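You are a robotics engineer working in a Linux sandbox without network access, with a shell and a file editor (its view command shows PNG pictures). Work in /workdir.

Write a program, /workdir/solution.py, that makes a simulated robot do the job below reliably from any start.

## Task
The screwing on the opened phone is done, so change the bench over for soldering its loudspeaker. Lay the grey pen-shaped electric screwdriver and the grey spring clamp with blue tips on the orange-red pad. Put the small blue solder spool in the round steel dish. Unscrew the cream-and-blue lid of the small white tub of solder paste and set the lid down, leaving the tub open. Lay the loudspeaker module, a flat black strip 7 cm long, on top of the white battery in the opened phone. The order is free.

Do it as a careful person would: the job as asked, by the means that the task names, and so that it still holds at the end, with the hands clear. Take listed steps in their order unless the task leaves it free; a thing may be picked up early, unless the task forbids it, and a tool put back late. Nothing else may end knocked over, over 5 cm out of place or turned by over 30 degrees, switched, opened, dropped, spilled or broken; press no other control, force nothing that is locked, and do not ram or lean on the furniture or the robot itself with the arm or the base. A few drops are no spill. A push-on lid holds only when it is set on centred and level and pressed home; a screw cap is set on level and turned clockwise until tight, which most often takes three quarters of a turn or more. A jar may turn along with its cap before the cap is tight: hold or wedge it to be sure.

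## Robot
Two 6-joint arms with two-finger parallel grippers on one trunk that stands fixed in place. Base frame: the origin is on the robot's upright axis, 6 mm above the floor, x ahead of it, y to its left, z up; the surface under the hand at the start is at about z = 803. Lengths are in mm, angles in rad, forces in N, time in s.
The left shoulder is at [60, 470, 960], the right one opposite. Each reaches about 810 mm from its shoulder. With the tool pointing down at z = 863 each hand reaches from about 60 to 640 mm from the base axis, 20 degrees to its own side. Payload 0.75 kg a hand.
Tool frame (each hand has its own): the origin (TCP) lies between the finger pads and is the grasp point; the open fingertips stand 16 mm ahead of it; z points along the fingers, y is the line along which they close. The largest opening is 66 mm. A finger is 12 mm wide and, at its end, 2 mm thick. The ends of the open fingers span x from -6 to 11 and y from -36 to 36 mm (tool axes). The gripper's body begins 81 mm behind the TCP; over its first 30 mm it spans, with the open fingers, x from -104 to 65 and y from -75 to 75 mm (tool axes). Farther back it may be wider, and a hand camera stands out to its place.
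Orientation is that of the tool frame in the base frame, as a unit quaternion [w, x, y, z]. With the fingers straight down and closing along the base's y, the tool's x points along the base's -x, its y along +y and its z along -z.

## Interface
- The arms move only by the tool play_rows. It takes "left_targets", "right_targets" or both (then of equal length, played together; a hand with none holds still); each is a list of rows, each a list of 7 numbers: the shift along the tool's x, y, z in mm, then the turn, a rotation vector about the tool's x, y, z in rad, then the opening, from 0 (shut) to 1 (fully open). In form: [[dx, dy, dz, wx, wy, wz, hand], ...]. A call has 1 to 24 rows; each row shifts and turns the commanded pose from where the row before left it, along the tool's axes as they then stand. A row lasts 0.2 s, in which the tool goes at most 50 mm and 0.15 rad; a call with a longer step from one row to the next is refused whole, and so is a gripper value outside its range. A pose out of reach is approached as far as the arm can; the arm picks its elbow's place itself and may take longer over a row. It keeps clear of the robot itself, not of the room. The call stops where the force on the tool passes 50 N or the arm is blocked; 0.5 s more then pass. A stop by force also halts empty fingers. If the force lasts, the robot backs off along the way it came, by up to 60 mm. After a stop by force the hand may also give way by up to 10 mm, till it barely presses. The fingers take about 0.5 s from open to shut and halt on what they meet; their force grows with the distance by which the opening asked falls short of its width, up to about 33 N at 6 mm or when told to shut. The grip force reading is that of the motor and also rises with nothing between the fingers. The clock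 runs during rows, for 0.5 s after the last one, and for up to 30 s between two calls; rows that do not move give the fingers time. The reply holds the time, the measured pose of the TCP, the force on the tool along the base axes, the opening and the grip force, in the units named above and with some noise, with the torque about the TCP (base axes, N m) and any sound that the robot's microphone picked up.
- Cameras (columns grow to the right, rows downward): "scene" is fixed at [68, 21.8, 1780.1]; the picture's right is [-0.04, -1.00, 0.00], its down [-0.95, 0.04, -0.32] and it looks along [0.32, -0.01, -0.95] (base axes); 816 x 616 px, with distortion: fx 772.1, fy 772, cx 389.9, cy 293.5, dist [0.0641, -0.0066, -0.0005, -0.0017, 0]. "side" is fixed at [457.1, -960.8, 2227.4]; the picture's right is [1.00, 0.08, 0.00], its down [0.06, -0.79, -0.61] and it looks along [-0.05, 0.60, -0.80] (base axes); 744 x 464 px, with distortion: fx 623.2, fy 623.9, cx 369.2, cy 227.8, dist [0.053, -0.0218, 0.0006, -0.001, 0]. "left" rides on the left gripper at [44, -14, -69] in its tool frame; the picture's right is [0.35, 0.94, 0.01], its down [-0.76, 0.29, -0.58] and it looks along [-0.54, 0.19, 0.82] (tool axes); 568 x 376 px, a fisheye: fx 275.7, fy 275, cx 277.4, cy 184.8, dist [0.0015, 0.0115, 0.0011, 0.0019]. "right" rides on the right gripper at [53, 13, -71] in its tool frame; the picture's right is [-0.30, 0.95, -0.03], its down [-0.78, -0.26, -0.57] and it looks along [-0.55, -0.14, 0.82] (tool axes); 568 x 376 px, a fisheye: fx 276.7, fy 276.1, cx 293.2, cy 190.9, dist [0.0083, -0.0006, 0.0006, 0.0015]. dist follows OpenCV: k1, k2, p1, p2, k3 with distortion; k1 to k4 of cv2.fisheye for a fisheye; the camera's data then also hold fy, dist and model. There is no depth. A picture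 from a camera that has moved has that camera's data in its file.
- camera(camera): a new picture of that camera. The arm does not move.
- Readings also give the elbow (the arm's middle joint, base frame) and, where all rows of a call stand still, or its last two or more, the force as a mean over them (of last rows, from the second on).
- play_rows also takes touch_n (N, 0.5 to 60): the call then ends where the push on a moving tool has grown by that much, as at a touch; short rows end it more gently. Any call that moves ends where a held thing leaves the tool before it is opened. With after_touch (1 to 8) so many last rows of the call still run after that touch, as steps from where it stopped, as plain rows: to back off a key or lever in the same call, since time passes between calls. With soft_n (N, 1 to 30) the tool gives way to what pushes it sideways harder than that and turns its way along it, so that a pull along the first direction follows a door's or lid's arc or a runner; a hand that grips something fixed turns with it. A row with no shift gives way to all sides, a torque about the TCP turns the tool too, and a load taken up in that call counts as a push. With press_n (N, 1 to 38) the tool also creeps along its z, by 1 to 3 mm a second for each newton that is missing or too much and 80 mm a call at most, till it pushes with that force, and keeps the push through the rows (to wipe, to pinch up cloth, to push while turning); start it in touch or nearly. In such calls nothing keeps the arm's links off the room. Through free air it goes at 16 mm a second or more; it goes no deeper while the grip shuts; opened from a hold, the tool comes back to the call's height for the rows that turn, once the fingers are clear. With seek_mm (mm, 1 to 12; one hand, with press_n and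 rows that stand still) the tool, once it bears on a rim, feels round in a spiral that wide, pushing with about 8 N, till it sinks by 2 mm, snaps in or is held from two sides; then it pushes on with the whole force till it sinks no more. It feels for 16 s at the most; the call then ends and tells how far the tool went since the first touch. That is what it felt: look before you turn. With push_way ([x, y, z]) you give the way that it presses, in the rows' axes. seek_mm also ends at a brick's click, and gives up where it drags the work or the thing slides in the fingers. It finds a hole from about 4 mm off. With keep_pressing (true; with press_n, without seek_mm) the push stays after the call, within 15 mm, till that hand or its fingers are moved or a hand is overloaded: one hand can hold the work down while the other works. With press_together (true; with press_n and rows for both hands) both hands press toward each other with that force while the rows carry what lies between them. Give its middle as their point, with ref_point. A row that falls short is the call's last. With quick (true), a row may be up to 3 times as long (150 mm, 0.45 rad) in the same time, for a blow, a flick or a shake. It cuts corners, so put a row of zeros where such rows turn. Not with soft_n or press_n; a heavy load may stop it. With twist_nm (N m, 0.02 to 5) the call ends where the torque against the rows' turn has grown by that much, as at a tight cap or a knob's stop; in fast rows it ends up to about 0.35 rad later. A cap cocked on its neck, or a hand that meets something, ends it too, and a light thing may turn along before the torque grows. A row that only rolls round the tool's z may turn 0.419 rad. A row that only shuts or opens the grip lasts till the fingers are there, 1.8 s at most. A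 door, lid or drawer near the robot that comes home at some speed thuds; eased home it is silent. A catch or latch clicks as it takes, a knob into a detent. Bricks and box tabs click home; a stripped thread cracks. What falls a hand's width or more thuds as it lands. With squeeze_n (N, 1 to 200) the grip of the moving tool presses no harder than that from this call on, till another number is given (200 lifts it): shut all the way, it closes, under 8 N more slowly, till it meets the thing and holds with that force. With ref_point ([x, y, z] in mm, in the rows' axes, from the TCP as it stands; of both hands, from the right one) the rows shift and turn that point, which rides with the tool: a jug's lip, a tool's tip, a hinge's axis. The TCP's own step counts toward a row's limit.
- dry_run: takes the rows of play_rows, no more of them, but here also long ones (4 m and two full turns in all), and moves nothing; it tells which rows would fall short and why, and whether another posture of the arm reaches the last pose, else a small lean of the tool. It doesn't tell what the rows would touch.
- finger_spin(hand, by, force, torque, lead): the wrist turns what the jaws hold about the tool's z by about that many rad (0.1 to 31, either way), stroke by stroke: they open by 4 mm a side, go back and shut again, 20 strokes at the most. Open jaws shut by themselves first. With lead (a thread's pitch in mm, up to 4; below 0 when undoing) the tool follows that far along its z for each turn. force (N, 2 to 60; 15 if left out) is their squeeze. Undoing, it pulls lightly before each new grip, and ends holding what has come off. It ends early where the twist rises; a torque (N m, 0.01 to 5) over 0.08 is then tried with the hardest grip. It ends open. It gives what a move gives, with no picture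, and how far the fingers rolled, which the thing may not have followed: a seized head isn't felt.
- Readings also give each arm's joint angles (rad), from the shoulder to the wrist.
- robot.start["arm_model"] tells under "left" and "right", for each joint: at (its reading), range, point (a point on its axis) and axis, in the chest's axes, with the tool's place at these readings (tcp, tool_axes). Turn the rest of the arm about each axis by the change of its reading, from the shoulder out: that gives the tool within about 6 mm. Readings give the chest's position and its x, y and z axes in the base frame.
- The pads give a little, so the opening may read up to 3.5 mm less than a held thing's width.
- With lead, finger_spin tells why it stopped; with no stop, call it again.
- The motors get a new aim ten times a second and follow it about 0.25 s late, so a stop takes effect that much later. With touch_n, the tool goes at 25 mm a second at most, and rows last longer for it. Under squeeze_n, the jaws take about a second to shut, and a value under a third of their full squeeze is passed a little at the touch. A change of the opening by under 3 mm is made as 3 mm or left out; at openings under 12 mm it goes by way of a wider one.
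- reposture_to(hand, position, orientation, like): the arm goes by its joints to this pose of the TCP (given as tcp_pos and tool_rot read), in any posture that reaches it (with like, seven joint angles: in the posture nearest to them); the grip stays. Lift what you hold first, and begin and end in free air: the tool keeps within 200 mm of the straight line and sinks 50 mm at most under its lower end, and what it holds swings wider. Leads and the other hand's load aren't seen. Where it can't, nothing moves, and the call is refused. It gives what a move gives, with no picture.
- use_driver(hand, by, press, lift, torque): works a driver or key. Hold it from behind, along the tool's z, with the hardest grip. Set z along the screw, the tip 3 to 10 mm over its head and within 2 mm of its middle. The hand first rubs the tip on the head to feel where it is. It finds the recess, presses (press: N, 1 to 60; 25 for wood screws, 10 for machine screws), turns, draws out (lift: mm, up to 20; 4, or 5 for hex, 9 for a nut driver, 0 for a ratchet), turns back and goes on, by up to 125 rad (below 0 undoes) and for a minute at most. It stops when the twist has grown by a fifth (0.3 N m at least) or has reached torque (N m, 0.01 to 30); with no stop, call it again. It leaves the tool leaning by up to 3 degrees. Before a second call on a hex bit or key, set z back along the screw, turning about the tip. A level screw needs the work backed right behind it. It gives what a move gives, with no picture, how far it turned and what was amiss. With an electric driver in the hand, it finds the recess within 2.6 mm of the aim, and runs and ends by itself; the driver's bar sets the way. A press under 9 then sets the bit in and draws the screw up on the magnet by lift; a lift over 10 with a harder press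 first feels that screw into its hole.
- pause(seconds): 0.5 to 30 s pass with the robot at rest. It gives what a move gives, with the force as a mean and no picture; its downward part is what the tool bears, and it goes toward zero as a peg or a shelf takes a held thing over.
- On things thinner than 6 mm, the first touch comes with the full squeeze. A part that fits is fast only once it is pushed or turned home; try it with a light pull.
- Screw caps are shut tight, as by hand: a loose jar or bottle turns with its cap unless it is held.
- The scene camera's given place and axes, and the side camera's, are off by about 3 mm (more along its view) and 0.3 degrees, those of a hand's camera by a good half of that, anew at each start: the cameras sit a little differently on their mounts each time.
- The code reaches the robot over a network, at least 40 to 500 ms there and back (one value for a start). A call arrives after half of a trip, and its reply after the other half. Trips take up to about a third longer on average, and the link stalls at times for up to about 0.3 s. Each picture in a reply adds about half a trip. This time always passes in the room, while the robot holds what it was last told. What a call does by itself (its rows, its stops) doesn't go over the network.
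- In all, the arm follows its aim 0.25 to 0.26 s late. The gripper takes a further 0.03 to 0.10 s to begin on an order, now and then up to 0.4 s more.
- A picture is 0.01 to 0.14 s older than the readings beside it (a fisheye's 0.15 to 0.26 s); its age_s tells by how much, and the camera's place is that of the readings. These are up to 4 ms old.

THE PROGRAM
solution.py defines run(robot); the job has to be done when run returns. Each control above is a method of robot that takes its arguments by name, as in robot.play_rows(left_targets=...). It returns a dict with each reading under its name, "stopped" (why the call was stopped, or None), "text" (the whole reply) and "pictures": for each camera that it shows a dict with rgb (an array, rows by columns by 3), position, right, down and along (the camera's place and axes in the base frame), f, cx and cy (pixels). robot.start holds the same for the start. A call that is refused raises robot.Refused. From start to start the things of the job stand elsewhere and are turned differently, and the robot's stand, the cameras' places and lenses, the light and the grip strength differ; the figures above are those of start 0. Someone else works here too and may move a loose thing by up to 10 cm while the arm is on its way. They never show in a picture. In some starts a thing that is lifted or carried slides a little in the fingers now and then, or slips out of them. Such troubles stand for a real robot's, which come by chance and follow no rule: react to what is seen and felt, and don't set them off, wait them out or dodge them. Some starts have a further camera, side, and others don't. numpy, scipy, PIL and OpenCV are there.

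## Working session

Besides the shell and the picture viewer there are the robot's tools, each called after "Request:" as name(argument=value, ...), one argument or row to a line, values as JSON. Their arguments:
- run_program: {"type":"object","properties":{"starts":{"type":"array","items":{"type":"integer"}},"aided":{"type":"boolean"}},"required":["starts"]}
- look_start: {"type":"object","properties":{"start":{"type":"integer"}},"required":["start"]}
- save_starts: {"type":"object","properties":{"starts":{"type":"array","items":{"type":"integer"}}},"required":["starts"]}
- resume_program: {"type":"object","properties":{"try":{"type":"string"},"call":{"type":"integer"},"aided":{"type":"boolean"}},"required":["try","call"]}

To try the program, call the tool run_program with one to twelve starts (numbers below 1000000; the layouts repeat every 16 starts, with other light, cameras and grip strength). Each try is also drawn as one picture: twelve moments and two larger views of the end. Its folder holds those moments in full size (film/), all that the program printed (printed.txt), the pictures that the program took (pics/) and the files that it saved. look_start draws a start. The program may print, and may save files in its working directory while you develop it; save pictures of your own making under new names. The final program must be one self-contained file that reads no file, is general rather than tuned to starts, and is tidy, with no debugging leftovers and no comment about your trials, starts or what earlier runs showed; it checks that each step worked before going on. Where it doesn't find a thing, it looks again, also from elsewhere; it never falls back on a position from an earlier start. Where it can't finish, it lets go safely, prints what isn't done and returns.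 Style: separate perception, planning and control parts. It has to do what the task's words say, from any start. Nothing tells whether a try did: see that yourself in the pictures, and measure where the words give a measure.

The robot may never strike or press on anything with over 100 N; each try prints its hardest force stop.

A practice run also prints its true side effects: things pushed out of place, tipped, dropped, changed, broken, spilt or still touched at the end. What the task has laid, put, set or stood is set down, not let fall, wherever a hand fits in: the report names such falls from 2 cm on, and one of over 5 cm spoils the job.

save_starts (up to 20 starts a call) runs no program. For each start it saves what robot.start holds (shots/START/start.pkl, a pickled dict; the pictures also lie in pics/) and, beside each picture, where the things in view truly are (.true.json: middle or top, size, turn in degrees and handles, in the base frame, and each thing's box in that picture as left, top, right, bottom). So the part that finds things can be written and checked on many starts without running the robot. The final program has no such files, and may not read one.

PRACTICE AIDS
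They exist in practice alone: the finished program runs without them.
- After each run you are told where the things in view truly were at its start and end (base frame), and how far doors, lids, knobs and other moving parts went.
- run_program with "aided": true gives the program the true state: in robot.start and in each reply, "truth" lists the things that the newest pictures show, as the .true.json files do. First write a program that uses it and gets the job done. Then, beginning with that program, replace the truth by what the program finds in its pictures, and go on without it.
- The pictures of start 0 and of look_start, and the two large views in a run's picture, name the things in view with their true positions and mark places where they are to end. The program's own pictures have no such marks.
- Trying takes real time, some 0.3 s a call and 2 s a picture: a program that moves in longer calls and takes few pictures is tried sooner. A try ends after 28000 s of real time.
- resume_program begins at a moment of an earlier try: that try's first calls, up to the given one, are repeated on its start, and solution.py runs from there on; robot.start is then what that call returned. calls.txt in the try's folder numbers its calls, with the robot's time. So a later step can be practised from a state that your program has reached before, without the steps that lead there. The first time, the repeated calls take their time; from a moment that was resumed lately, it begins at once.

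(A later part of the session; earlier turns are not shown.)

```bash
cd /workdir && cat src/g_control.py src/h_station.py
```

```text
# =============================================================================
# Control: one soft arm and its gripper
# =============================================================================

ROWS_PER_CALL = 24
SETTLING = np.zeros((3, 6))  # still rows that end each move
PAD_GIVE = 2.0  # by so much a held thing reads narrower than it is
STIFFNESS = np.array([170.0, 140.0, 280.0]) * 1000  # of the first three joints, N mm / rad


def overhang(joints):
    """How far the upper arm leans out, from 0 to 1: its weight loads the shoulder in proportion."""
    return np.sin(joints[1] + np.arctan2(UPPER_ARM[X], UPPER_ARM[Z]))


def droop(joints):
    """By how much the arm's weight keeps the joints from their command."""
    return np.array([0, 0.018, 0, 0, 0, 0]) * overhang(joints)


def trailing(joints, sense):
    """By how much friction keeps joints behind their command as they move in a sense."""
    trail = np.where(sense > 0, [1.2, 11, 6, 2, 3, 2], [-1.2, -19, -7.5, -2, -3, -2]) / 1000
    return trail * [1, 1 + 0.35 * overhang(joints), 1, 1, 1, 1]


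class Link:
    """The robot, and its latest readings."""

    def __init__(self, robot):
        self.robot, self.readings = robot, robot.start

    def play(self, **arguments):
        try:
            self.readings = self.robot.play_rows(**arguments)
        except self.robot.Refused as refusal:
            raise Trouble(f"a move was refused: {refusal}") from refusal
        return self.readings

    def pause(self, seconds):
        self.readings = self.robot.pause(seconds=seconds)

    def picture(self, camera):
        return self.robot.camera(camera=camera)["pictures"][camera]


class Arm:
    """Moves a hand to true poses, making up for its joints' offsets, droop and friction."""

    def __init__(self, link, hand, calibration):
        self.link, self.hand, self.calibration = link, hand, calibration
        self.wrist_lead = np.zeros(3)  # by which the last three joints' command is ahead of them
        self.order = self.width / FULL_OPENING
        self.load = None  # what it holds, as balls
        lens = link.readings["pictures"][hand]["position"]
        self.camera = apply(np.linalg.inv(self.pose), lens) - 9 * UP

    def read(self, name):
        return np.asarray(self.link.readings[f"{self.hand}_{name}"], float)

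    def read_joints(self):
        pose = tool_pose(self.hand, np.delete(self.read("joint angles"), 2))
        pose[:3, 3] = self.read("tcp_pos")
        return joints_for(self.hand, pose)

    @property
    def joints(self):
        return self.calibration.true_joints(self.hand, self.read_joints())

    @property
    def pose(self):
        return tool_pose(self.hand, self.joints)

    @property
    def width(self):
        return float(self.read("gripper_width"))

    @property
    def force(self):
        return self.read("mean force" if f"{self.hand}_mean force" in self.link.readings else "force")

    @property
    def body(self):
        return Body(self.hand, self.camera, self.width, self.load)

    @property
    def balls(self):
        return self.body.balls(self.joints)

    def view_of(self, picture):
        return View.of(self.hand, picture, self.read_joints(), self.width)

    def play(self, steps, **options):
        """Play tool steps at the ordered opening. Raises Trouble if they were cut short."""
        rows = [[*map(float, step), float(np.clip(self.order, 0, 1))] for step in [*steps, *SETTLING]]
        for end in range(len(rows), 0, -ROWS_PER_CALL)[::-1]:
            reply = self.link.play(**{f"{self.hand}_targets": rows[max(end - ROWS_PER_CALL, 0):end]}, **options)
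            short = [line for line in reply["text"].splitlines() if "out of reach" in line]
            if reply["stopped"] or short:
                self.wrist_lead = np.zeros(3)
                raise Trouble(f"the {self.hand} arm stopped: {reply['stopped'] or short[0]}")

    def lead(self):
        """By how much the command is ahead of the joints, as the motors' effort shows it."""
        joints = self.read_joints() + 1e-4 * np.vstack([np.zeros(6), np.eye(6)[:3]])
        wrists = place_of(arm_frames(self.hand, joints)[0])
        return np.r_[-(wrists[1:] - wrists[0]) / 1e-4 @ self.force / STIFFNESS, self.wrist_lead]

    def follow(self, way):
        """Run through true joint angles, leading each moving joint by as much as it will trail."""
        start = last = self.read_joints()
        lead = self.lead()
        commands = [start + lead - droop(start)]
        for aim in self.calibration.read_joints(self.hand, way):
            sense = np.sign(aim - last) * (np.abs(aim - last) > 0.0008)
            trail = trailing(aim, sense)
            lead = np.where((sense != 0) & ((np.abs(aim - start) > 0.012) | (sense * lead < sense * trail)), trail, lead)
            commands.append(aim + lead - droop(aim))
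            last = np.where(sense != 0, aim, last)
        poses = tool_pose(self.hand, np.array(commands))
        self.wrist_lead = lead[3:]
        self.play(step_between(poses[:-1], poses[1:]))

    def move(self, route, stride=25.0, within=1.5, corrections=4):
        """Go along straight lines through poses, and close in on the last."""
        poses = [self.pose, *route]
        self.follow(np.vstack([straight_way(self.hand, a, b, stride, 0.085)[1:] for a, b in zip(poses, poses[1:])]))
        for count in range(corrections):
            miss = step_between(self.pose, route[-1])
            if norm(miss[:3]) < within and norm(miss[3:]) < 0.015 * within:
                break
            if count and norm(miss[:3]) > within + 7:
                raise Trouble(f"something holds the {self.hand} hand back")
            self.follow(straight_way(self.hand, self.pose, route[-1], stride, 0.085)[1:])

    def open_to(self, width, **options):
        self.order = width / FULL_OPENING
        self.play([], **options)

    def holds(self, width):
        """Whether the fingers are shut on something about so wide."""
        return self.order == 0 and 0.35 * width < self.width < width + 7

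    def grip(self, width, force, name):
        self.open_to(0, squeeze_n=force)
        if not self.holds(width):
            raise Trouble(f"the {self.hand} hand missed the {name}")

    def let_go(self, spare):
        self.load = None
        self.open_to(self.width + PAD_GIVE + spare)
# =============================================================================
# Control: both arms at the bench, looking, taking and setting down
# =============================================================================

OTHER = {"left": "right", "right": "left"}
LOOSE_THINGS = (PHONE, DISH, SPOOL, TUB, DRIVER, CLAMP, SPEAKER)


class Station:
    """The two arms and what they know of the bench."""

    def __init__(self, robot):
        self.link, calibration = Link(robot), Calibration()
        self.arms = {hand: Arm(self.link, hand, calibration) for hand in HANDS}
        first_views = [arm.view_of(robot.start["pictures"][hand]) for hand, arm in self.arms.items()]
        for hand, arm in self.arms.items():
            arm.move([rest_pose(hand)], 35, corrections=0)
        self.carried = {}  # by hand, the transfer that it is in the middle of
        self.placed = set()  # the kinds that were last set down by hand
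        self.bench = Bench(calibration, self.scene_view(), first_views)

    # Getting about

    def space(self, hand, floor=CLUTTER_HEIGHT, without=()):
        return Space(self.arms[hand].body, obstacles(self.bench, without, floor), self.arms[OTHER[hand]].balls)

    def travel(self, hand, goal, floor=CLUTTER_HEIGHT, without=(), within=8.0):
        arm = self.arms[hand]
        stride = 25 if floor == CLUTTER_HEIGHT else 8
        arm.move(find_route(self.space(hand, floor, without), arm.pose, goal), stride, within)

    def withdraw(self, hand):
        """Draw an empty hand up from among the things, and open it wide."""
        arm = self.arms[hand]
        rise = hover_rise(self.bench, arm.pose)
        if rise > MARGIN:
            arm.move(way_out(self.space(hand, None, self.bench.things), arm.pose, rise), 10, 5)
        if arm.width < FULL_OPENING - 1:
            arm.open_to(FULL_OPENING)

    def rest(self, hand):
        if norm(place_of(self.arms[hand].pose) - place_of(rest_pose(hand))) > 40:
            self.withdraw(hand)
            self.travel(hand, rest_pose(hand), within=30)

    # Looking

    def scene_view(self):
        view = View.of("scene", self.link.picture("scene"))
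        for arm in self.arms.values():
            view.hide_balls(*arm.balls)
        return view

    def look_from_above(self):
        for hand in HANDS:
            if self.arms[hand].load is None:
                self.rest(hand)
        return self.bench.add(self.scene_view())

    def look(self, hand):
        arm = self.arms[hand]
        self.link.pause(0.5)
        view = arm.view_of(self.link.picture(hand))
        if arm.load is not None:
            view.hide(apply(np.linalg.inv(self.bench.calibration.mounts[hand]), arm.load[:, :3]))
        return self.bench.add(view)

    def views_from(self, hand, poses):
        """Views from near each of those poses that the hand can get to."""
        self.withdraw(hand)
        for pose in poses:
            pose = nearest_free(self.space(hand), pose, room=2 * MARGIN)
            if pose is not None:
                try:
                    self.travel(hand, pose, within=10)
                except NoWay:
                    continue
                yield self.look(hand)

    def survey(self):
        """Look at the bench from all sides, which also calibrates the arms, and note where things are."""
        for hand in HANDS:
            self.rest(OTHER[hand])
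            if len(list(self.views_from(hand, survey_poses(self.bench, hand)))) < 2:
                raise Trouble(f"the {hand} hand has no room to look at the bench")
        self.look_from_above()
        for kind in LOOSE_THINGS:
            self.bench.locate(kind, self.bench.views, least=0.4)

    def search(self, kind):
        """Look for a thing that is not where it was expected: from above, then with each free hand."""
        last = self.bench.things.pop(kind, None)
        views = [self.look_from_above()]
        if self.bench.locate(kind, views, least=0.4):
            return self.bench.things[kind]
        for hand in sorted(HANDS, key=lambda each: norm(shoulder_of(each) - last.place) if last else 0):
            if self.arms[hand].load is None:
                poses = (viewing_poses(self.bench, last.place) if last else []) + survey_poses(self.bench, hand)
                for view in self.views_from(hand, poses):
                    if self.bench.locate(kind, [view]):
                        return self.bench.things[kind]
                self.rest(hand)
        raise Trouble(f"the {kind.name} was not found")

    def recognise(self, kind, view):
        """A thing as a new view shows it, where it was or within reach of there; or None."""
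        place = self.bench.things[kind].place
        return (self.bench.locate(kind, [view], around(place, 14), 0.4)
                or self.bench.locate(kind, [view], around(place, 120)))

    # Taking and setting down

    def approach(self, kind, goals_for, hands=HANDS):
        """Bring a hand over a thing, and plan its transfer by what the hand sees from there."""
        bench = self.bench
        for _ in range(4):
            thing = bench.things.get(kind) or self.search(kind)
            plan = plan_transfer(bench, [self.arms[hand].body for hand in hands], thing, *goals_for(bench, thing))
            self.rest(OTHER[plan.hand])
            self.withdraw(plan.hand)
            self.travel(plan.hand, plan.hover)
            seen = self.recognise(kind, self.look(plan.hand))
            if not seen:
                self.search(kind)
            elif is_unmoved(thing, seen):
                return plan_transfer(bench, [self.arms[plan.hand].body], seen, *goals_for(bench, seen), plan.grasp)
        raise Trouble(f"the {kind.name} is not where it seemed to be")

    def take(self, plan):
        """Grip a thing and lift it. Gives the plan as it fits the grip that was got."""
        arm, thing, grip = self.arms[plan.hand], plan.thing, GRIPS[plan.thing.kind]
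        arm.open_to(plan.width + grip.spare)
        self.travel(plan.hand, plan.lifted, None, [thing.kind], 1.5)
        self.placed.discard(thing.kind)
        arm.move([plan.grasp], 6, 1.5, 2)
        arm.grip(plan.width, grip.force, thing.kind.name)
        plan = self.note_hold(plan.as_gripped(arm.pose))
        arm.move([plan.lifted], 6, 3)
        self.check_hold(plan)
        return plan

    def note_hold(self, plan):
        self.carried[plan.hand] = plan
        self.arms[plan.hand].load = load_balls(plan.thing, plan.grasp)
        return plan

    def check_hold(self, plan):
        if not self.arms[plan.hand].holds(plan.width):
            raise Trouble(f"the {plan.thing.kind.name} slipped out of the fingers")

    def carry(self, plan, goal):
        """Bring what a hand holds to a pose, no higher than is needed."""
        floor = plan.thing.scale * GRIPS[plan.thing.kind].lift - MARGIN - 3
        self.travel(plan.hand, goal, floor, [plan.thing.kind], 2)
        self.check_hold(plan)

    def set_down(self, plan):
        """Lower a thing from over its goal, let go and draw back."""
        arm = self.arms[plan.hand]
        arm.move([shift(-UP) @ plan.release], 5, 1.5, 1)
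        self.check_hold(plan)
        self.let_go(plan.hand)
        self.placed.add(plan.thing.kind)
        self.withdraw(plan.hand)

    def let_go(self, hand):
        plan = self.carried.pop(hand)
        self.bench.things[plan.thing.kind] = plan.thing_at(self.arms[hand].pose)
        self.arms[hand].let_go(GRIPS[plan.thing.kind].spare)

    def check_support(self, plan):
        """Make sure from over the goal that what the thing is to rest on is still there."""
        expected = self.bench.things[GRIPS[plan.thing.kind].support]
        view = self.look(plan.hand)
        seen = self.recognise(expected.kind, view)
        if not (is_unmoved(expected, seen) if seen else seen_share(view, expected) < 0.7):
            self.free(plan.hand)
            self.search(expected.kind)
            raise Trouble(f"the {expected.kind.name} is not where it was")

    def transfer(self, kind, goals_for):
        """Bring a thing to one of its goals, and see where it has come to lie."""
        support = GRIPS[kind].support
        if support and support not in self.bench.things:
            self.search(support)
        plan = self.take(self.approach(kind, goals_for))
        self.carry(plan, plan.over)
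        if support:
            self.check_support(plan)
        self.set_down(plan)
        if not self.recognise(kind, self.look(plan.hand)):
            self.search(kind)

    def free(self, hand):
        """Put back what a hand still holds, or else lower it where it is, and draw the hand up."""
        arm, plan = self.arms[hand], self.carried.get(hand)
        if plan and arm.holds(plan.width):
            with suppress(Trouble):
                self.carry(plan, plan.lifted)
                self.set_down(replace(plan, release=plan.grasp))
        if plan and arm.holds(plan.width):
            place = plan.thing_at(arm.pose).place
            with suppress(Trouble):
                arm.move([shift((self.bench.ground(plan.thing.kind, place) - place[Z]) * UP) @ arm.pose], 4, corrections=0)
        if hand in self.carried:
            self.let_go(hand)
        elif arm.order == 0:
            arm.let_go(8)
        self.withdraw(hand)

    def review(self):
        """With both hands clear, see whether things still lie where they were left."""
        view = self.look_from_above()
        for kind, thing in list(self.bench.things.items()):
            if kind not in (PAD, MICROSCOPE) and seen_share(view, thing) > 0.9:
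                if not self.bench.locate(kind, [view], around(thing.place, 14), 0.25):
                    with suppress(Trouble):
                        self.search(kind)
```

```bash
cd /workdir && cat src/i_job.py src/f_plans.py
```

```text
# =============================================================================
# The job
# =============================================================================

THREAD_LEAD = 0.4  # mm for each rad
LID_CLEAR = 14.0  # so far along the tub's axis a lid or the fingers are clear of its rim
MOST_TURNS = 4
ROUNDS, ATTEMPTS = 2, 3


class TubOpener:
    """Opens the tub in the air, because on the bench there is no room for a second hand to hold it."""

    def __init__(self, station):
        self.station, (self.left, self.right) = station, station.arms.values()
        self.plan = station.approach(TUB, tub_goals, ["left"])
        bodies = [self.left.body, self.right.body]
        self.handover = plan_handover(station.bench, bodies, self.plan.thing)
        self.lid_plan = plan_lid(station.bench, bodies, self.plan, self.handover)
        self.body_width = self.plan.thing.scale * GRIPS[OPEN_TUB].width
        self.holder_pose = self.standby = None  # the right hand's, as it shut and before it came down

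    @property
    def held(self):
        """The handover as it stands now that the right hand has the tub."""
        return self.handover.moved(self.holder_pose, self.right.pose)

    def run(self):
        station = self.station
        self.plan = station.take(self.plan)
        station.carry(self.plan, self.handover.lid_pose())
        self.handover = self.handover.moved(self.handover.lid_pose(), self.left.pose)
        try:
            self.hand_over()
            self.unscrew()
            self.set_lid_down()
        finally:
            self.hand_back()
        station.carry(self.plan, self.plan.over)
        station.set_down(self.plan)
        if not station.recognise(OPEN_TUB, station.look("left")):
            station.search(OPEN_TUB)

    def hand_over(self):
        """Take the tub's body in the right hand."""
        station = self.station
        self.standby = nearest_free(station.space("right"), self.handover.body_pose(70), 90)
        if self.standby is None:
            raise NoWay("the right hand has no way to the tub")
        self.right.open_to(self.body_width + 17)
        station.travel("right", self.standby)
        station.travel("right", self.handover.body_pose(35), 2, [TUB], 2)
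        station.check_hold(self.plan)
        station.bench.calibration.enter(self.right.view_of(station.link.picture("right")))
        self.right.move([self.handover.body_pose()], 5, 1.0)
        self.right.grip(self.body_width, 200, "tub")
        self.handover = self.handover.moved(self.handover.lid_pose(), self.left.pose)
        self.holder_pose = self.right.pose

    def unscrew(self):
        """Turn the lid stroke by stroke, and try it with a light pull after each, until it comes off."""
        first, last = self.handover.stroke
        yaws = np.linspace(first, last, int((last - first) / 0.1) + 2)
        for turned in np.arange(0, MOST_TURNS * 2 * np.pi, last - first):
            rises = THREAD_LEAD * (min(turned, np.pi) + yaws - first)
            self.left.let_go(7)
            self.left.move([self.held.lid_pose(first, rises[0])], 3, 1.2)
            self.left.grip(self.plan.width, 200, "lid")
            turning = self.held.moved(self.held.lid_pose(first, rises[0]), self.left.pose)
            self.left.follow(joints_for("left", turning.lid_pose(yaws, rises)[1:]))
            seated = self.lid_height()
            self.left.move([self.left.pose @ shift(-8 * UP)], 2, corrections=0)
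            if not (self.right.holds(self.body_width) and self.left.holds(self.plan.width)):
                raise Trouble("the tub slipped while its lid was turned")
            if self.lid_height() > seated + 3:
                return
            self.left.move([turning.lid_pose(last, rises[-1])], 3, corrections=0)
        raise Trouble("the lid does not come off")

    def lid_height(self):
        return (np.linalg.inv(self.held.frame) @ self.left.pose)[Z, 3]

    def set_lid_down(self):
        station, tub = self.station, self.plan.thing
        deeper = shift(tub.scale * (GRIPS[TUB].height - GRIPS[OPEN_TUB].height) * UP)
        self.plan = replace(self.plan.as_gripped(self.plan.grasp @ deeper), thing=replace(tub, kind=OPEN_TUB))
        del station.bench.things[TUB]
        station.note_hold(self.lid_plan)
        self.left.move([self.held.lid_pose(self.handover.stroke[1], LID_CLEAR)], 3, 3)
        station.carry(self.lid_plan, self.lid_plan.over)
        station.set_down(self.lid_plan)
        station.recognise(LID, station.look("left"))

    def hand_back(self):
        """Take the tub in the left hand again, open or not, and draw the right hand away."""
        station, kind = self.station, self.plan.thing.kind
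        if kind is OPEN_TUB:
            station.free("left")
        if self.holder_pose is not None and self.right.holds(self.body_width) and not self.left.holds(self.plan.width):
            self.left.open_to(self.plan.width + 12)
            if kind is OPEN_TUB:
                station.travel("left", self.held.lid_pose(rise=LID_CLEAR), 2, within=1.5)
            self.left.move([self.held.lid_pose(rise=self.handover.scale * (GRIPS[kind].height - GRIPS[TUB].height))], 4, 1.5)
            self.left.grip(self.plan.width, GRIPS[kind].force, kind.name)
        station.note_hold(self.plan)
        if self.standby is not None:
            self.right.open_to(self.body_width + 17)
            if norm(place_of(self.right.pose) - place_of(self.handover.body_pose())) < 25:
                self.right.move([self.right.pose @ shift(-35 * UP)], 6, 4)
            station.travel("right", self.standby, 2, [TUB])
            station.travel("right", rest_pose("right"), within=30)


def open_tub(station):
    """Unscrew the lid if it is still on; else stand tub and lid down properly if one of them has slipped."""
    if not {LID, OPEN_TUB} & {*station.bench.things, *station.placed}:
        TubOpener(station).run()
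    for kind, goals_for in ((OPEN_TUB, tub_goals), (LID, lid_goals)):
        if kind not in station.placed:
            station.transfer(kind, goals_for)


@dataclass
class Step:
    words: str
    do: callable
    is_done: callable


def laying(words, kind, goals_for, is_there):
    def is_done(station):
        things = station.bench.things
        return (kind in station.placed and kind in things and (GRIPS[kind].support or PAD) in things
                and is_there(station.bench, things[kind]))
    return Step(words, lambda station: station.transfer(kind, goals_for), is_done)


STEPS = (laying("put the solder spool in the dish", SPOOL, dish_goals, is_in_dish),
         laying("lay the screwdriver on the pad", DRIVER, pad_goals, is_on_pad),
         laying("lay the clamp on the pad", CLAMP, pad_goals, is_on_pad),
         Step("open the tub and set its lid down", open_tub, lambda station: {LID, OPEN_TUB} <= station.placed),
         laying("lay the loudspeaker on the battery", SPEAKER, battery_goals, is_on_battery))


def work_through(station, step):
    for _ in range(ATTEMPTS):
        if step.is_done(station):
            return
        try:
            step.do(station)
        except Trouble as trouble:
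            print(f"Trying to {step.words}: {trouble}.")
            for hand in HANDS:
                station.free(hand)


def run(robot):
    station = None
    try:
        station = Station(robot)
        station.survey()
        for _ in range(ROUNDS):
            for step in STEPS:
                work_through(station, step)
            station.review()
            if all(step.is_done(station) for step in STEPS):
                break
    except Trouble as trouble:
        print(f"Cannot go on: {trouble}.")
        for hand in HANDS if station else ():
            with suppress(Trouble):
                station.free(hand)
    undone = [step.words for step in STEPS if not (station and step.is_done(station))]
    print(f"Not done: {'; '.join(undone)}." if undone else "The bench is changed over.")
# =============================================================================
# Planning: where to look from, how to grip, where to put things down
# =============================================================================

LEAST_CLEARANCE = 5.0
LEAST_LIFT = 18.0
LOOSE_FIT = 6.0  # by so much less room is asked of things on the bench than of the fixtures
CLUTTER_HEIGHT = 36.0  # an empty hand travels above this
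# Fingertip places in the pad's frame, with yaw and pitch in degrees, from which each hand surveys the bench.
SURVEY = {"left": ((-240, 250, 150, -25, 0), (-200, 300, 100, -85, 0), (-215, 215, 75, 60, 0),
                   (-215, 170, 60, -60, 25), (-205, 200, 60, -135, 0)),
          "right": ((-235, -110, 150, 20, 0), (-200, -170, 90, -55, 0), (-70, -100, 100, 140, 0),
                    (-215, 40, 70, 100, 30), (-130, -90, 80, 40, 10))}


@dataclass
class Grip:
    """How a kind of thing is held, in its model's measures."""
    spots: tuple  # along its x, the best first
    height: float  # of the fingertips over its foot
    width: float
    spare: float  # by so much wider the fingers come down
    lift: float  # it is carried with its foot so high over the bench
    force: float = 200.0
    yaws: range = (0, 180)
    pitches: tuple = (0, 12, -12, 22, -22, 32)
    support: Kind = None  # on which it is set down
    skews: tuple = (0,)  # by which the closing fingers may turn it


ANY_YAW = range(0, 360, 10)
GRIPS = {DRIVER: Grip((22, 28, 14), 3.5, 18.6, 7, 36),
         CLAMP: Grip((3,), 2.0, 18, 14, 34, 22),
         SPEAKER: Grip((0, -8, 8, -16, 16, -22, -27), -1.5, 17, 13, 26, 20, (-3, 177), range(-24, 41, 4),
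                       PHONE, (0, 12, -12)),
         SPOOL: Grip((0,), 16, 33.4, 12, 32, 20, ANY_YAW, support=DISH),
         TUB: Grip((0,), 15.5, 38.4, 10, 20, 200, ANY_YAW, (0,)),
         OPEN_TUB: Grip((0,), 10, 35, 10, 20, 20, ANY_YAW, (0,)),
         LID: Grip((0,), 1.5, 38.4, 10, 20, 20, ANY_YAW, (0,))}


@dataclass
class Transfer:
    """The poses by which one hand takes a thing and sets it down."""
    hand: str
    thing: Thing
    hover: np.ndarray
    grasp: np.ndarray
    lifted: np.ndarray
    over: np.ndarray
    release: np.ndarray
    cost: float

    @property
    def width(self):
        return self.thing.scale * GRIPS[self.thing.kind].width

    def as_gripped(self, pose):
        """The same transfer for a hand that has shut at a slightly different pose."""
        error = np.linalg.inv(self.grasp) @ pose
        return replace(self, grasp=pose, lifted=self.lifted @ error, over=self.over @ error, release=self.release @ error)

    def thing_at(self, pose):
        """The held thing when the hand is at a pose."""
        held = pose @ np.linalg.inv(self.grasp) @ self.thing.pose
        return replace(self.thing, place=place_of(held), yaw=yaw_of(held))


def obstacles(bench, without=(), floor=None):
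    """The fixtures, the known things and, if its height over the bench is given, a floor."""
    microscope = bench.things[MICROSCOPE]
    blocks = [TRUNK] + [Block.between(microscope.pose, bench.scale * (LENS_AHEAD + low), bench.scale * (LENS_AHEAD + high),
                                      bench.scale * radius) for low, high, radius in MICROSCOPE_PARTS]
    blocks += [Block.between(thing.pose, thing.scale * kind.low - 50 * UP, thing.scale * kind.high, -LOOSE_FIT,
                             kind.is_round)
               for kind, thing in bench.things.items() if kind not in (PAD, MICROSCOPE, *without)]
    if floor is not None:
        blocks.append(Block.between(np.eye(4), (0, -1000, 0), (1000, 1000, bench.height + floor)))
    return blocks


def tightness(*gaps):
    """A cost that grows as the room to each obstacle runs out, and is infinite where there is too little."""
    least = np.min(gaps, 0)
    return np.where(least < LEAST_CLEARANCE, np.inf, 0.25 * np.maximum(18 - least, 0)**2).sum(-1)


def load_balls(thing, grasp):
    """A held thing as balls in tool axes."""
    kind = thing.kind
    points = np.vstack([kind.edges[::8] * [1, 1, 0] + height * UP for height in (2, kind.high[Z] - 2)])
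    return np.c_[apply(np.linalg.inv(grasp), thing.at(points)), np.full(len(points), 2.0)]


def nearest_free(space, pose, reach=60.0, spread=(1, 1, 1), room=MARGIN + 3):
    """The pose nearest to this one, turned alike, at which the arm has room; or None."""
    shifts = np.random.default_rng(0).normal(0, spread, (400, 3)) * np.linspace(0, reach / 1.5, 400)[:, None]
    poses = shift(shifts[np.argsort(norm(shifts))]) @ pose
    free = space.clearance_at(poses) >= room
    return poses[free.argmax()] if free.any() else None


def survey_poses(bench, hand):
    pad = bench.things[PAD]
    return [pad.pose @ hand_pose([x * pad.scale, y * pad.scale, z], *np.radians(angles)) for x, y, z, *angles in SURVEY[hand]]


def viewing_poses(bench, place, height=110.0):
    """Poses from which a hand's camera has a place in the middle of its picture."""
    return [shift([*place[:2], bench.height]) @ spin(Z, yaw) @ hand_pose([-0.45 * height, 0, height], 0)
            for yaw in np.radians([0, 70, -70, 140, -140])]


def rest_pose(hand):
    return hand_pose([300, 480 * SIDE[hand], 1000], 0)


def grasp_poses(thing):
    """The ways to grip a thing, and a cost for each."""
    grip, poses, costs = GRIPS[thing.kind], [], []
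    for spot, yaw, skew, pitch in itertools.product(grip.spots, *map(np.radians, (grip.yaws, grip.skews, grip.pitches))):
        height = thing.scale * grip.height + 0.8 * FINGER_HALF_WIDTH * abs(np.sin(pitch))
        poses.append(thing.pose @ hand_pose([thing.scale * spot, 0, height], yaw + skew, pitch))
        costs.append(0.8 * abs(spot - grip.spots[0]) + 70 * pitch**2 + 80 * abs(skew))
    return np.array(poses), np.array(costs)


def backed_off(poses, rise):
    """Poses drawn back along their fingers until they are higher by so much."""
    return poses @ shift(np.multiply.outer(rise / poses[..., Z, Z], UP))


def posture_cost(hand, poses):
    """A cost that keeps the elbow bent and the wrist near the middle of its roll."""
    joints = joints_for(hand, poses)
    return 0.8 * joints[..., 5]**2 + 25 * np.maximum(0.9 - joints[..., 2], 0)


def plan_release(bench, body, thing, grasp, goals, goal_costs, other=None):
    """The cheapest of some goals for a gripped thing: the hand's poses over it and at it, and the cost."""
    grip = GRIPS[thing.kind]
    space = Space(replace(body, opening=thing.scale * grip.width + grip.spare, load=None),
                  obstacles(bench, [thing.kind, grip.support]), other)
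    releases = goals @ np.linalg.inv(thing.pose) @ grasp
    costs = goal_costs + posture_cost(body.hand, releases)
    chosen = np.argsort(costs + 1e6 * ~within_range(joints_for(body.hand, releases)))[:400]
    releases = releases[chosen]
    overs = shift(np.maximum(bench.height + thing.scale * grip.lift - goals[chosen, Z, 3], 15)[:, None] * UP) @ releases
    costs = costs[chosen] + tightness(*map(space.gaps_at, (releases, overs, backed_off(releases, 30))))
    return overs[costs.argmin()], releases[costs.argmin()], costs.min()


def plan_transfer(bench, bodies, thing, goals, goal_costs, near=None):
    """The cheapest way to bring a thing to one of some poses. A grasp that is turned like near is preferred."""
    grip, plans = GRIPS[thing.kind], []
    grasps, grasp_costs = grasp_poses(thing)
    if near is not None:
        grasp_costs += 25 * np.minimum(norm(step_between(near, grasps)[:, 3:]), 1)
    high = backed_off(grasps, max(bench.height + thing.scale * grip.lift - thing.place[Z], LEAST_LIFT))
    low = backed_off(grasps, thing.scale * LEAST_LIFT)
    for body in bodies:
        space = Space(replace(body, opening=thing.scale * grip.width + grip.spare, load=None),
                      obstacles(bench, [thing.kind]))
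        looking = replace(space, body=replace(space.body, opening=FULL_OPENING))
        at_grasp = space.gaps_at(grasps)
        high_costs, low_costs = tightness(at_grasp, space.gaps_at(high)), tightness(at_grasp, space.gaps_at(low)) + 10
        costs = grasp_costs + posture_cost(body.hand, grasps) + np.minimum(high_costs, low_costs)
        for index in np.argsort(costs)[:25]:
            if costs[index] >= min([np.inf] + [plan.cost for plan in plans]):
                break
            grasp, lifted = grasps[index], (high if high_costs[index] < low_costs[index] else low)[index]
            over, release, cost = plan_release(bench, body, thing, grasp, goals, goal_costs)
            hover = nearest_free(looking, backed_off(grasp, hover_rise(bench, grasp)), 70, (1, 1, 0))
            if hover is not None and np.isfinite(cost):
                plans.append(Transfer(body.hand, thing, hover, grasp, lifted, over, release, costs[index] + cost))
    if not plans:
        raise Trouble(f"no hand has room to move the {thing.kind.name}")
    return min(plans, key=lambda plan: plan.cost)


def hover_rise(bench, pose):
    return bench.height + CLUTTER_HEIGHT + MARGIN - tips_of(pose)[Z]


def way_out(space, pose, rise):
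    """Poses that raise a hand by so much: back along its fingers while there is room, then aside."""
    steps = backed_off(pose, np.linspace(0, rise, 13))
    gaps = space.clearance_at(steps)
    tight = np.flatnonzero(gaps < min(gaps[0] - 1, MARGIN))
    if not len(tight):
        return [steps[-1]]
    corner, clear = steps[max(tight[0] - 1, 3)], nearest_free(space, steps[-1], 90, (1, 1, 0))
    if clear is None:
        raise NoWay(f"no room to raise the {space.body.hand} hand")
    return [corner, *find_route(space, corner, clear)]


def turned_about(places, yaws):
    """Poses at each of some places with each of some headings."""
    return (shift(places)[:, None] @ spin(Z, yaws)).reshape(-1, 4, 4)


def bare_goals(thing, room, area, level, wanted, yaws):
    """Poses in which a thing lies on bare ground, with a cost for having less room round it than wanted."""
    places = level_grid(*area, level, 6.0).reshape(-1, 3)
    goals = turned_about(places[room(places) > 8], np.radians(yaws))
    outline = np.vstack([thing.kind.edges[::5], OVERHANGS.get(thing.kind, np.zeros((0, 3)))]) * thing.scale
    gaps = np.min([room(place_of(goals @ shift(point)).reshape(-1, len(yaws), 3)).ravel() for point in outline], 0)
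    if not np.any(gaps > 0):
        raise Trouble(f"there is no bare place for the {thing.kind.name}")
    return goals[gaps > 0], 30 * np.maximum(1 - gaps[gaps > 0] / wanted, 0)**2


OVERHANGS = {DRIVER: np.array([(-80.0, 0, 0), (-88, 0, 0), (-96, 0, 0)])}  # its bit


def pad_goals(bench, thing):
    pad = bench.things[PAD]
    area, level = around(pad.place, 170), bench.ground(thing.kind, pad.place)
    goals, costs = bare_goals(thing, bench.room("orange", level, area, thing), area, level, 16, ANY_YAW)
    return goals, costs + 0.06 * norm(place_of(goals) - pad.place)


def dish_goals(bench, thing):
    goals = turned_about(bench.things[DISH].at([[0, 0, 2]]), np.radians(ANY_YAW))
    return goals, 2 * (1 - np.cos(yaw_of(goals) - thing.yaw))


def battery_goals(bench, thing):
    phone, slants = bench.things[PHONE], np.radians(np.arange(-40, 41, 5))
    return turned_about(phone.at([[0, 0, 10]]), phone.yaw + np.r_[slants, slants + np.pi]), 40 * np.tile(slants**2, 2)


def tub_goals(bench, tub):
    """Places near where a tub stood, better those that leave room to take the loudspeaker."""
    places = tub.place + [(x, y, 0) for x, y in itertools.product((0, -8, 8, -16), (0, 8, 16, 24))]
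    room = bench.room("wood", bench.height, around(tub.place, 70), tub)(places)
    speaker = bench.things.get(SPEAKER)
    crowding = np.maximum(55 - norm(places - speaker.place), 0) if speaker else 0
    costs = 0.2 * norm(places - tub.place) + crowding + 5 * np.maximum(tub.scale * tub.kind.radius - room, 0)
    return turned_about(places, [tub.yaw]), costs


def lid_goals(bench, lid, keep_off=()):
    """Bare places on the bench, near the lid but away from some places and to their left."""
    area = around(lid.place, 170)
    room = bench.room("wood", bench.height, area, lid)
    goals, costs = bare_goals(lid, room, area, bench.height, 18, ANY_YAW[::3])
    for place in keep_off:
        offsets = (place_of(goals) - place)[:, :2]
        costs += 8 * np.maximum(58 - norm(offsets), 0) + 20 * (offsets[:, Y] < 0)
    return goals, costs + 0.1 * norm(place_of(goals) - lid.place)


def is_unmoved(before, now):
    turn = 0 if now.kind.is_round else now.kind.radius * np.sin((now.yaw - before.yaw) / 2)
    return max(norm((now.place - before.place)[:2]), abs(turn)) < 7


def is_on_pad(bench, thing):
    return all(bench.things[PAD].covers(point, 1) for point in thing.at(thing.kind.edges[::5]))


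def is_in_dish(bench, thing):
    return norm(bench.things[DISH].own(thing.place)[:2]) < 20


def is_on_battery(bench, thing):
    return bool(np.all(np.abs(bench.things[PHONE].own(thing.at(thing.kind.edges))[:, :2]) < (44, 37)))


HOLDING_YAW = -np.pi / 2  # at which the left hand's fingers stand between those of the right


@dataclass
class Handover:
    """How the tub is held aslant in the air: its body by the right hand, its lid by the left."""
    frame: np.ndarray  # at the tub's foot, z along its axis, x the way the right fingers point
    scale: float
    stroke: tuple = None  # the yaws in that frame between which the left hand has room to turn

    def lid_pose(self, yaw=HOLDING_YAW, rise=0.0):
        return self.frame @ spin(Z, yaw) @ hand_pose(np.multiply.outer(self.scale * GRIPS[TUB].height + rise, UP), 0)

    def body_pose(self, back=0.0):
        return self.frame @ hand_pose([5 - back, 0, 0.5], 0, np.pi / 2)

    def moved(self, before, after):
        """The same, once a hand that holds the tub has gone from one pose to another."""
        return replace(self, frame=after @ np.linalg.inv(before) @ self.frame)


def plan_handover(bench, bodies, tub):
    """A pose of the tub at which both arms have room, and the left hand most room to turn."""
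    blocks = obstacles(bench, [TUB], floor=2)
    left, right = (Space(replace(body, opening=52, load=None), blocks) for body in bodies)
    pad, yaws = bench.things[PAD], HOLDING_YAW + np.radians(np.arange(-150, 151, 15))
    options = np.array(list(itertools.product((-205, -190, -175), range(130, 300, 15), np.radians(range(50, 140, 10)),
                                              np.radians((26, 32, 38)))))
    places = pad.at(options[:, :3] * [1, 1, 0]) + 33 * UP
    frames = shift(places) @ spin(Z, pad.yaw + options[:, 2]) @ spin(Y, options[:, 3])
    trial = Handover(frames, tub.scale)
    costs = (tightness(*(right.gaps_at(trial.body_pose(back)) for back in (-6, 20, 45)))
             + posture_cost("right", trial.body_pose()) + 0.06 * norm(places - tub.place) + 12 * options[:, 3]
             + 40 * np.maximum(0.6 - joints_for("right", trial.body_pose())[:, 4], 0))
    plans = []
    for index in np.argsort(costs)[:min(90, np.isfinite(costs).sum())]:
        trial = Handover(frames[index], tub.scale)
        centres, radii = right.body.balls(joints_for("right", trial.body_pose()))
        apart = norm(centres - places[index]) > 65
        left.other = centres[apart], radii[apart]
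        gaps = np.minimum(*(left.gaps_at(trial.lid_pose(yaws, rise)) for rise in (0, 18)))
        for steps in range(3, 11):
            for first in range(10 - steps, 11):
                cost = costs[index] + tightness(*gaps[first:first + steps + 1]) + 90 / steps
                plans.append((float(cost), replace(trial, stroke=(yaws[first], yaws[first + steps]))))
    cost, plan = min(plans, key=lambda each: each[0], default=(np.inf, None))
    if not np.isfinite(cost):
        raise Trouble("the hands have no room to open the tub")
    return plan


def plan_lid(bench, bodies, tub_plan, handover):
    """Where and how the left hand sets the lid down while the right holds the tub."""
    lid = replace(tub_plan.thing, kind=LID)
    grasp = grasp_poses(lid)[0][0]
    goals = lid_goals(bench, lid, [tub_plan.thing_at(tub_plan.release).place, place_of(handover.frame)])
    holder = bodies[1].balls(joints_for("right", handover.body_pose()))
    over, release, cost = plan_release(bench, bodies[0], lid, grasp, *goals, holder)
    plan = Transfer("left", lid, over, grasp, over, over, release, cost)
    return replace(plan, thing=plan.thing_at(release), grasp=release)
```

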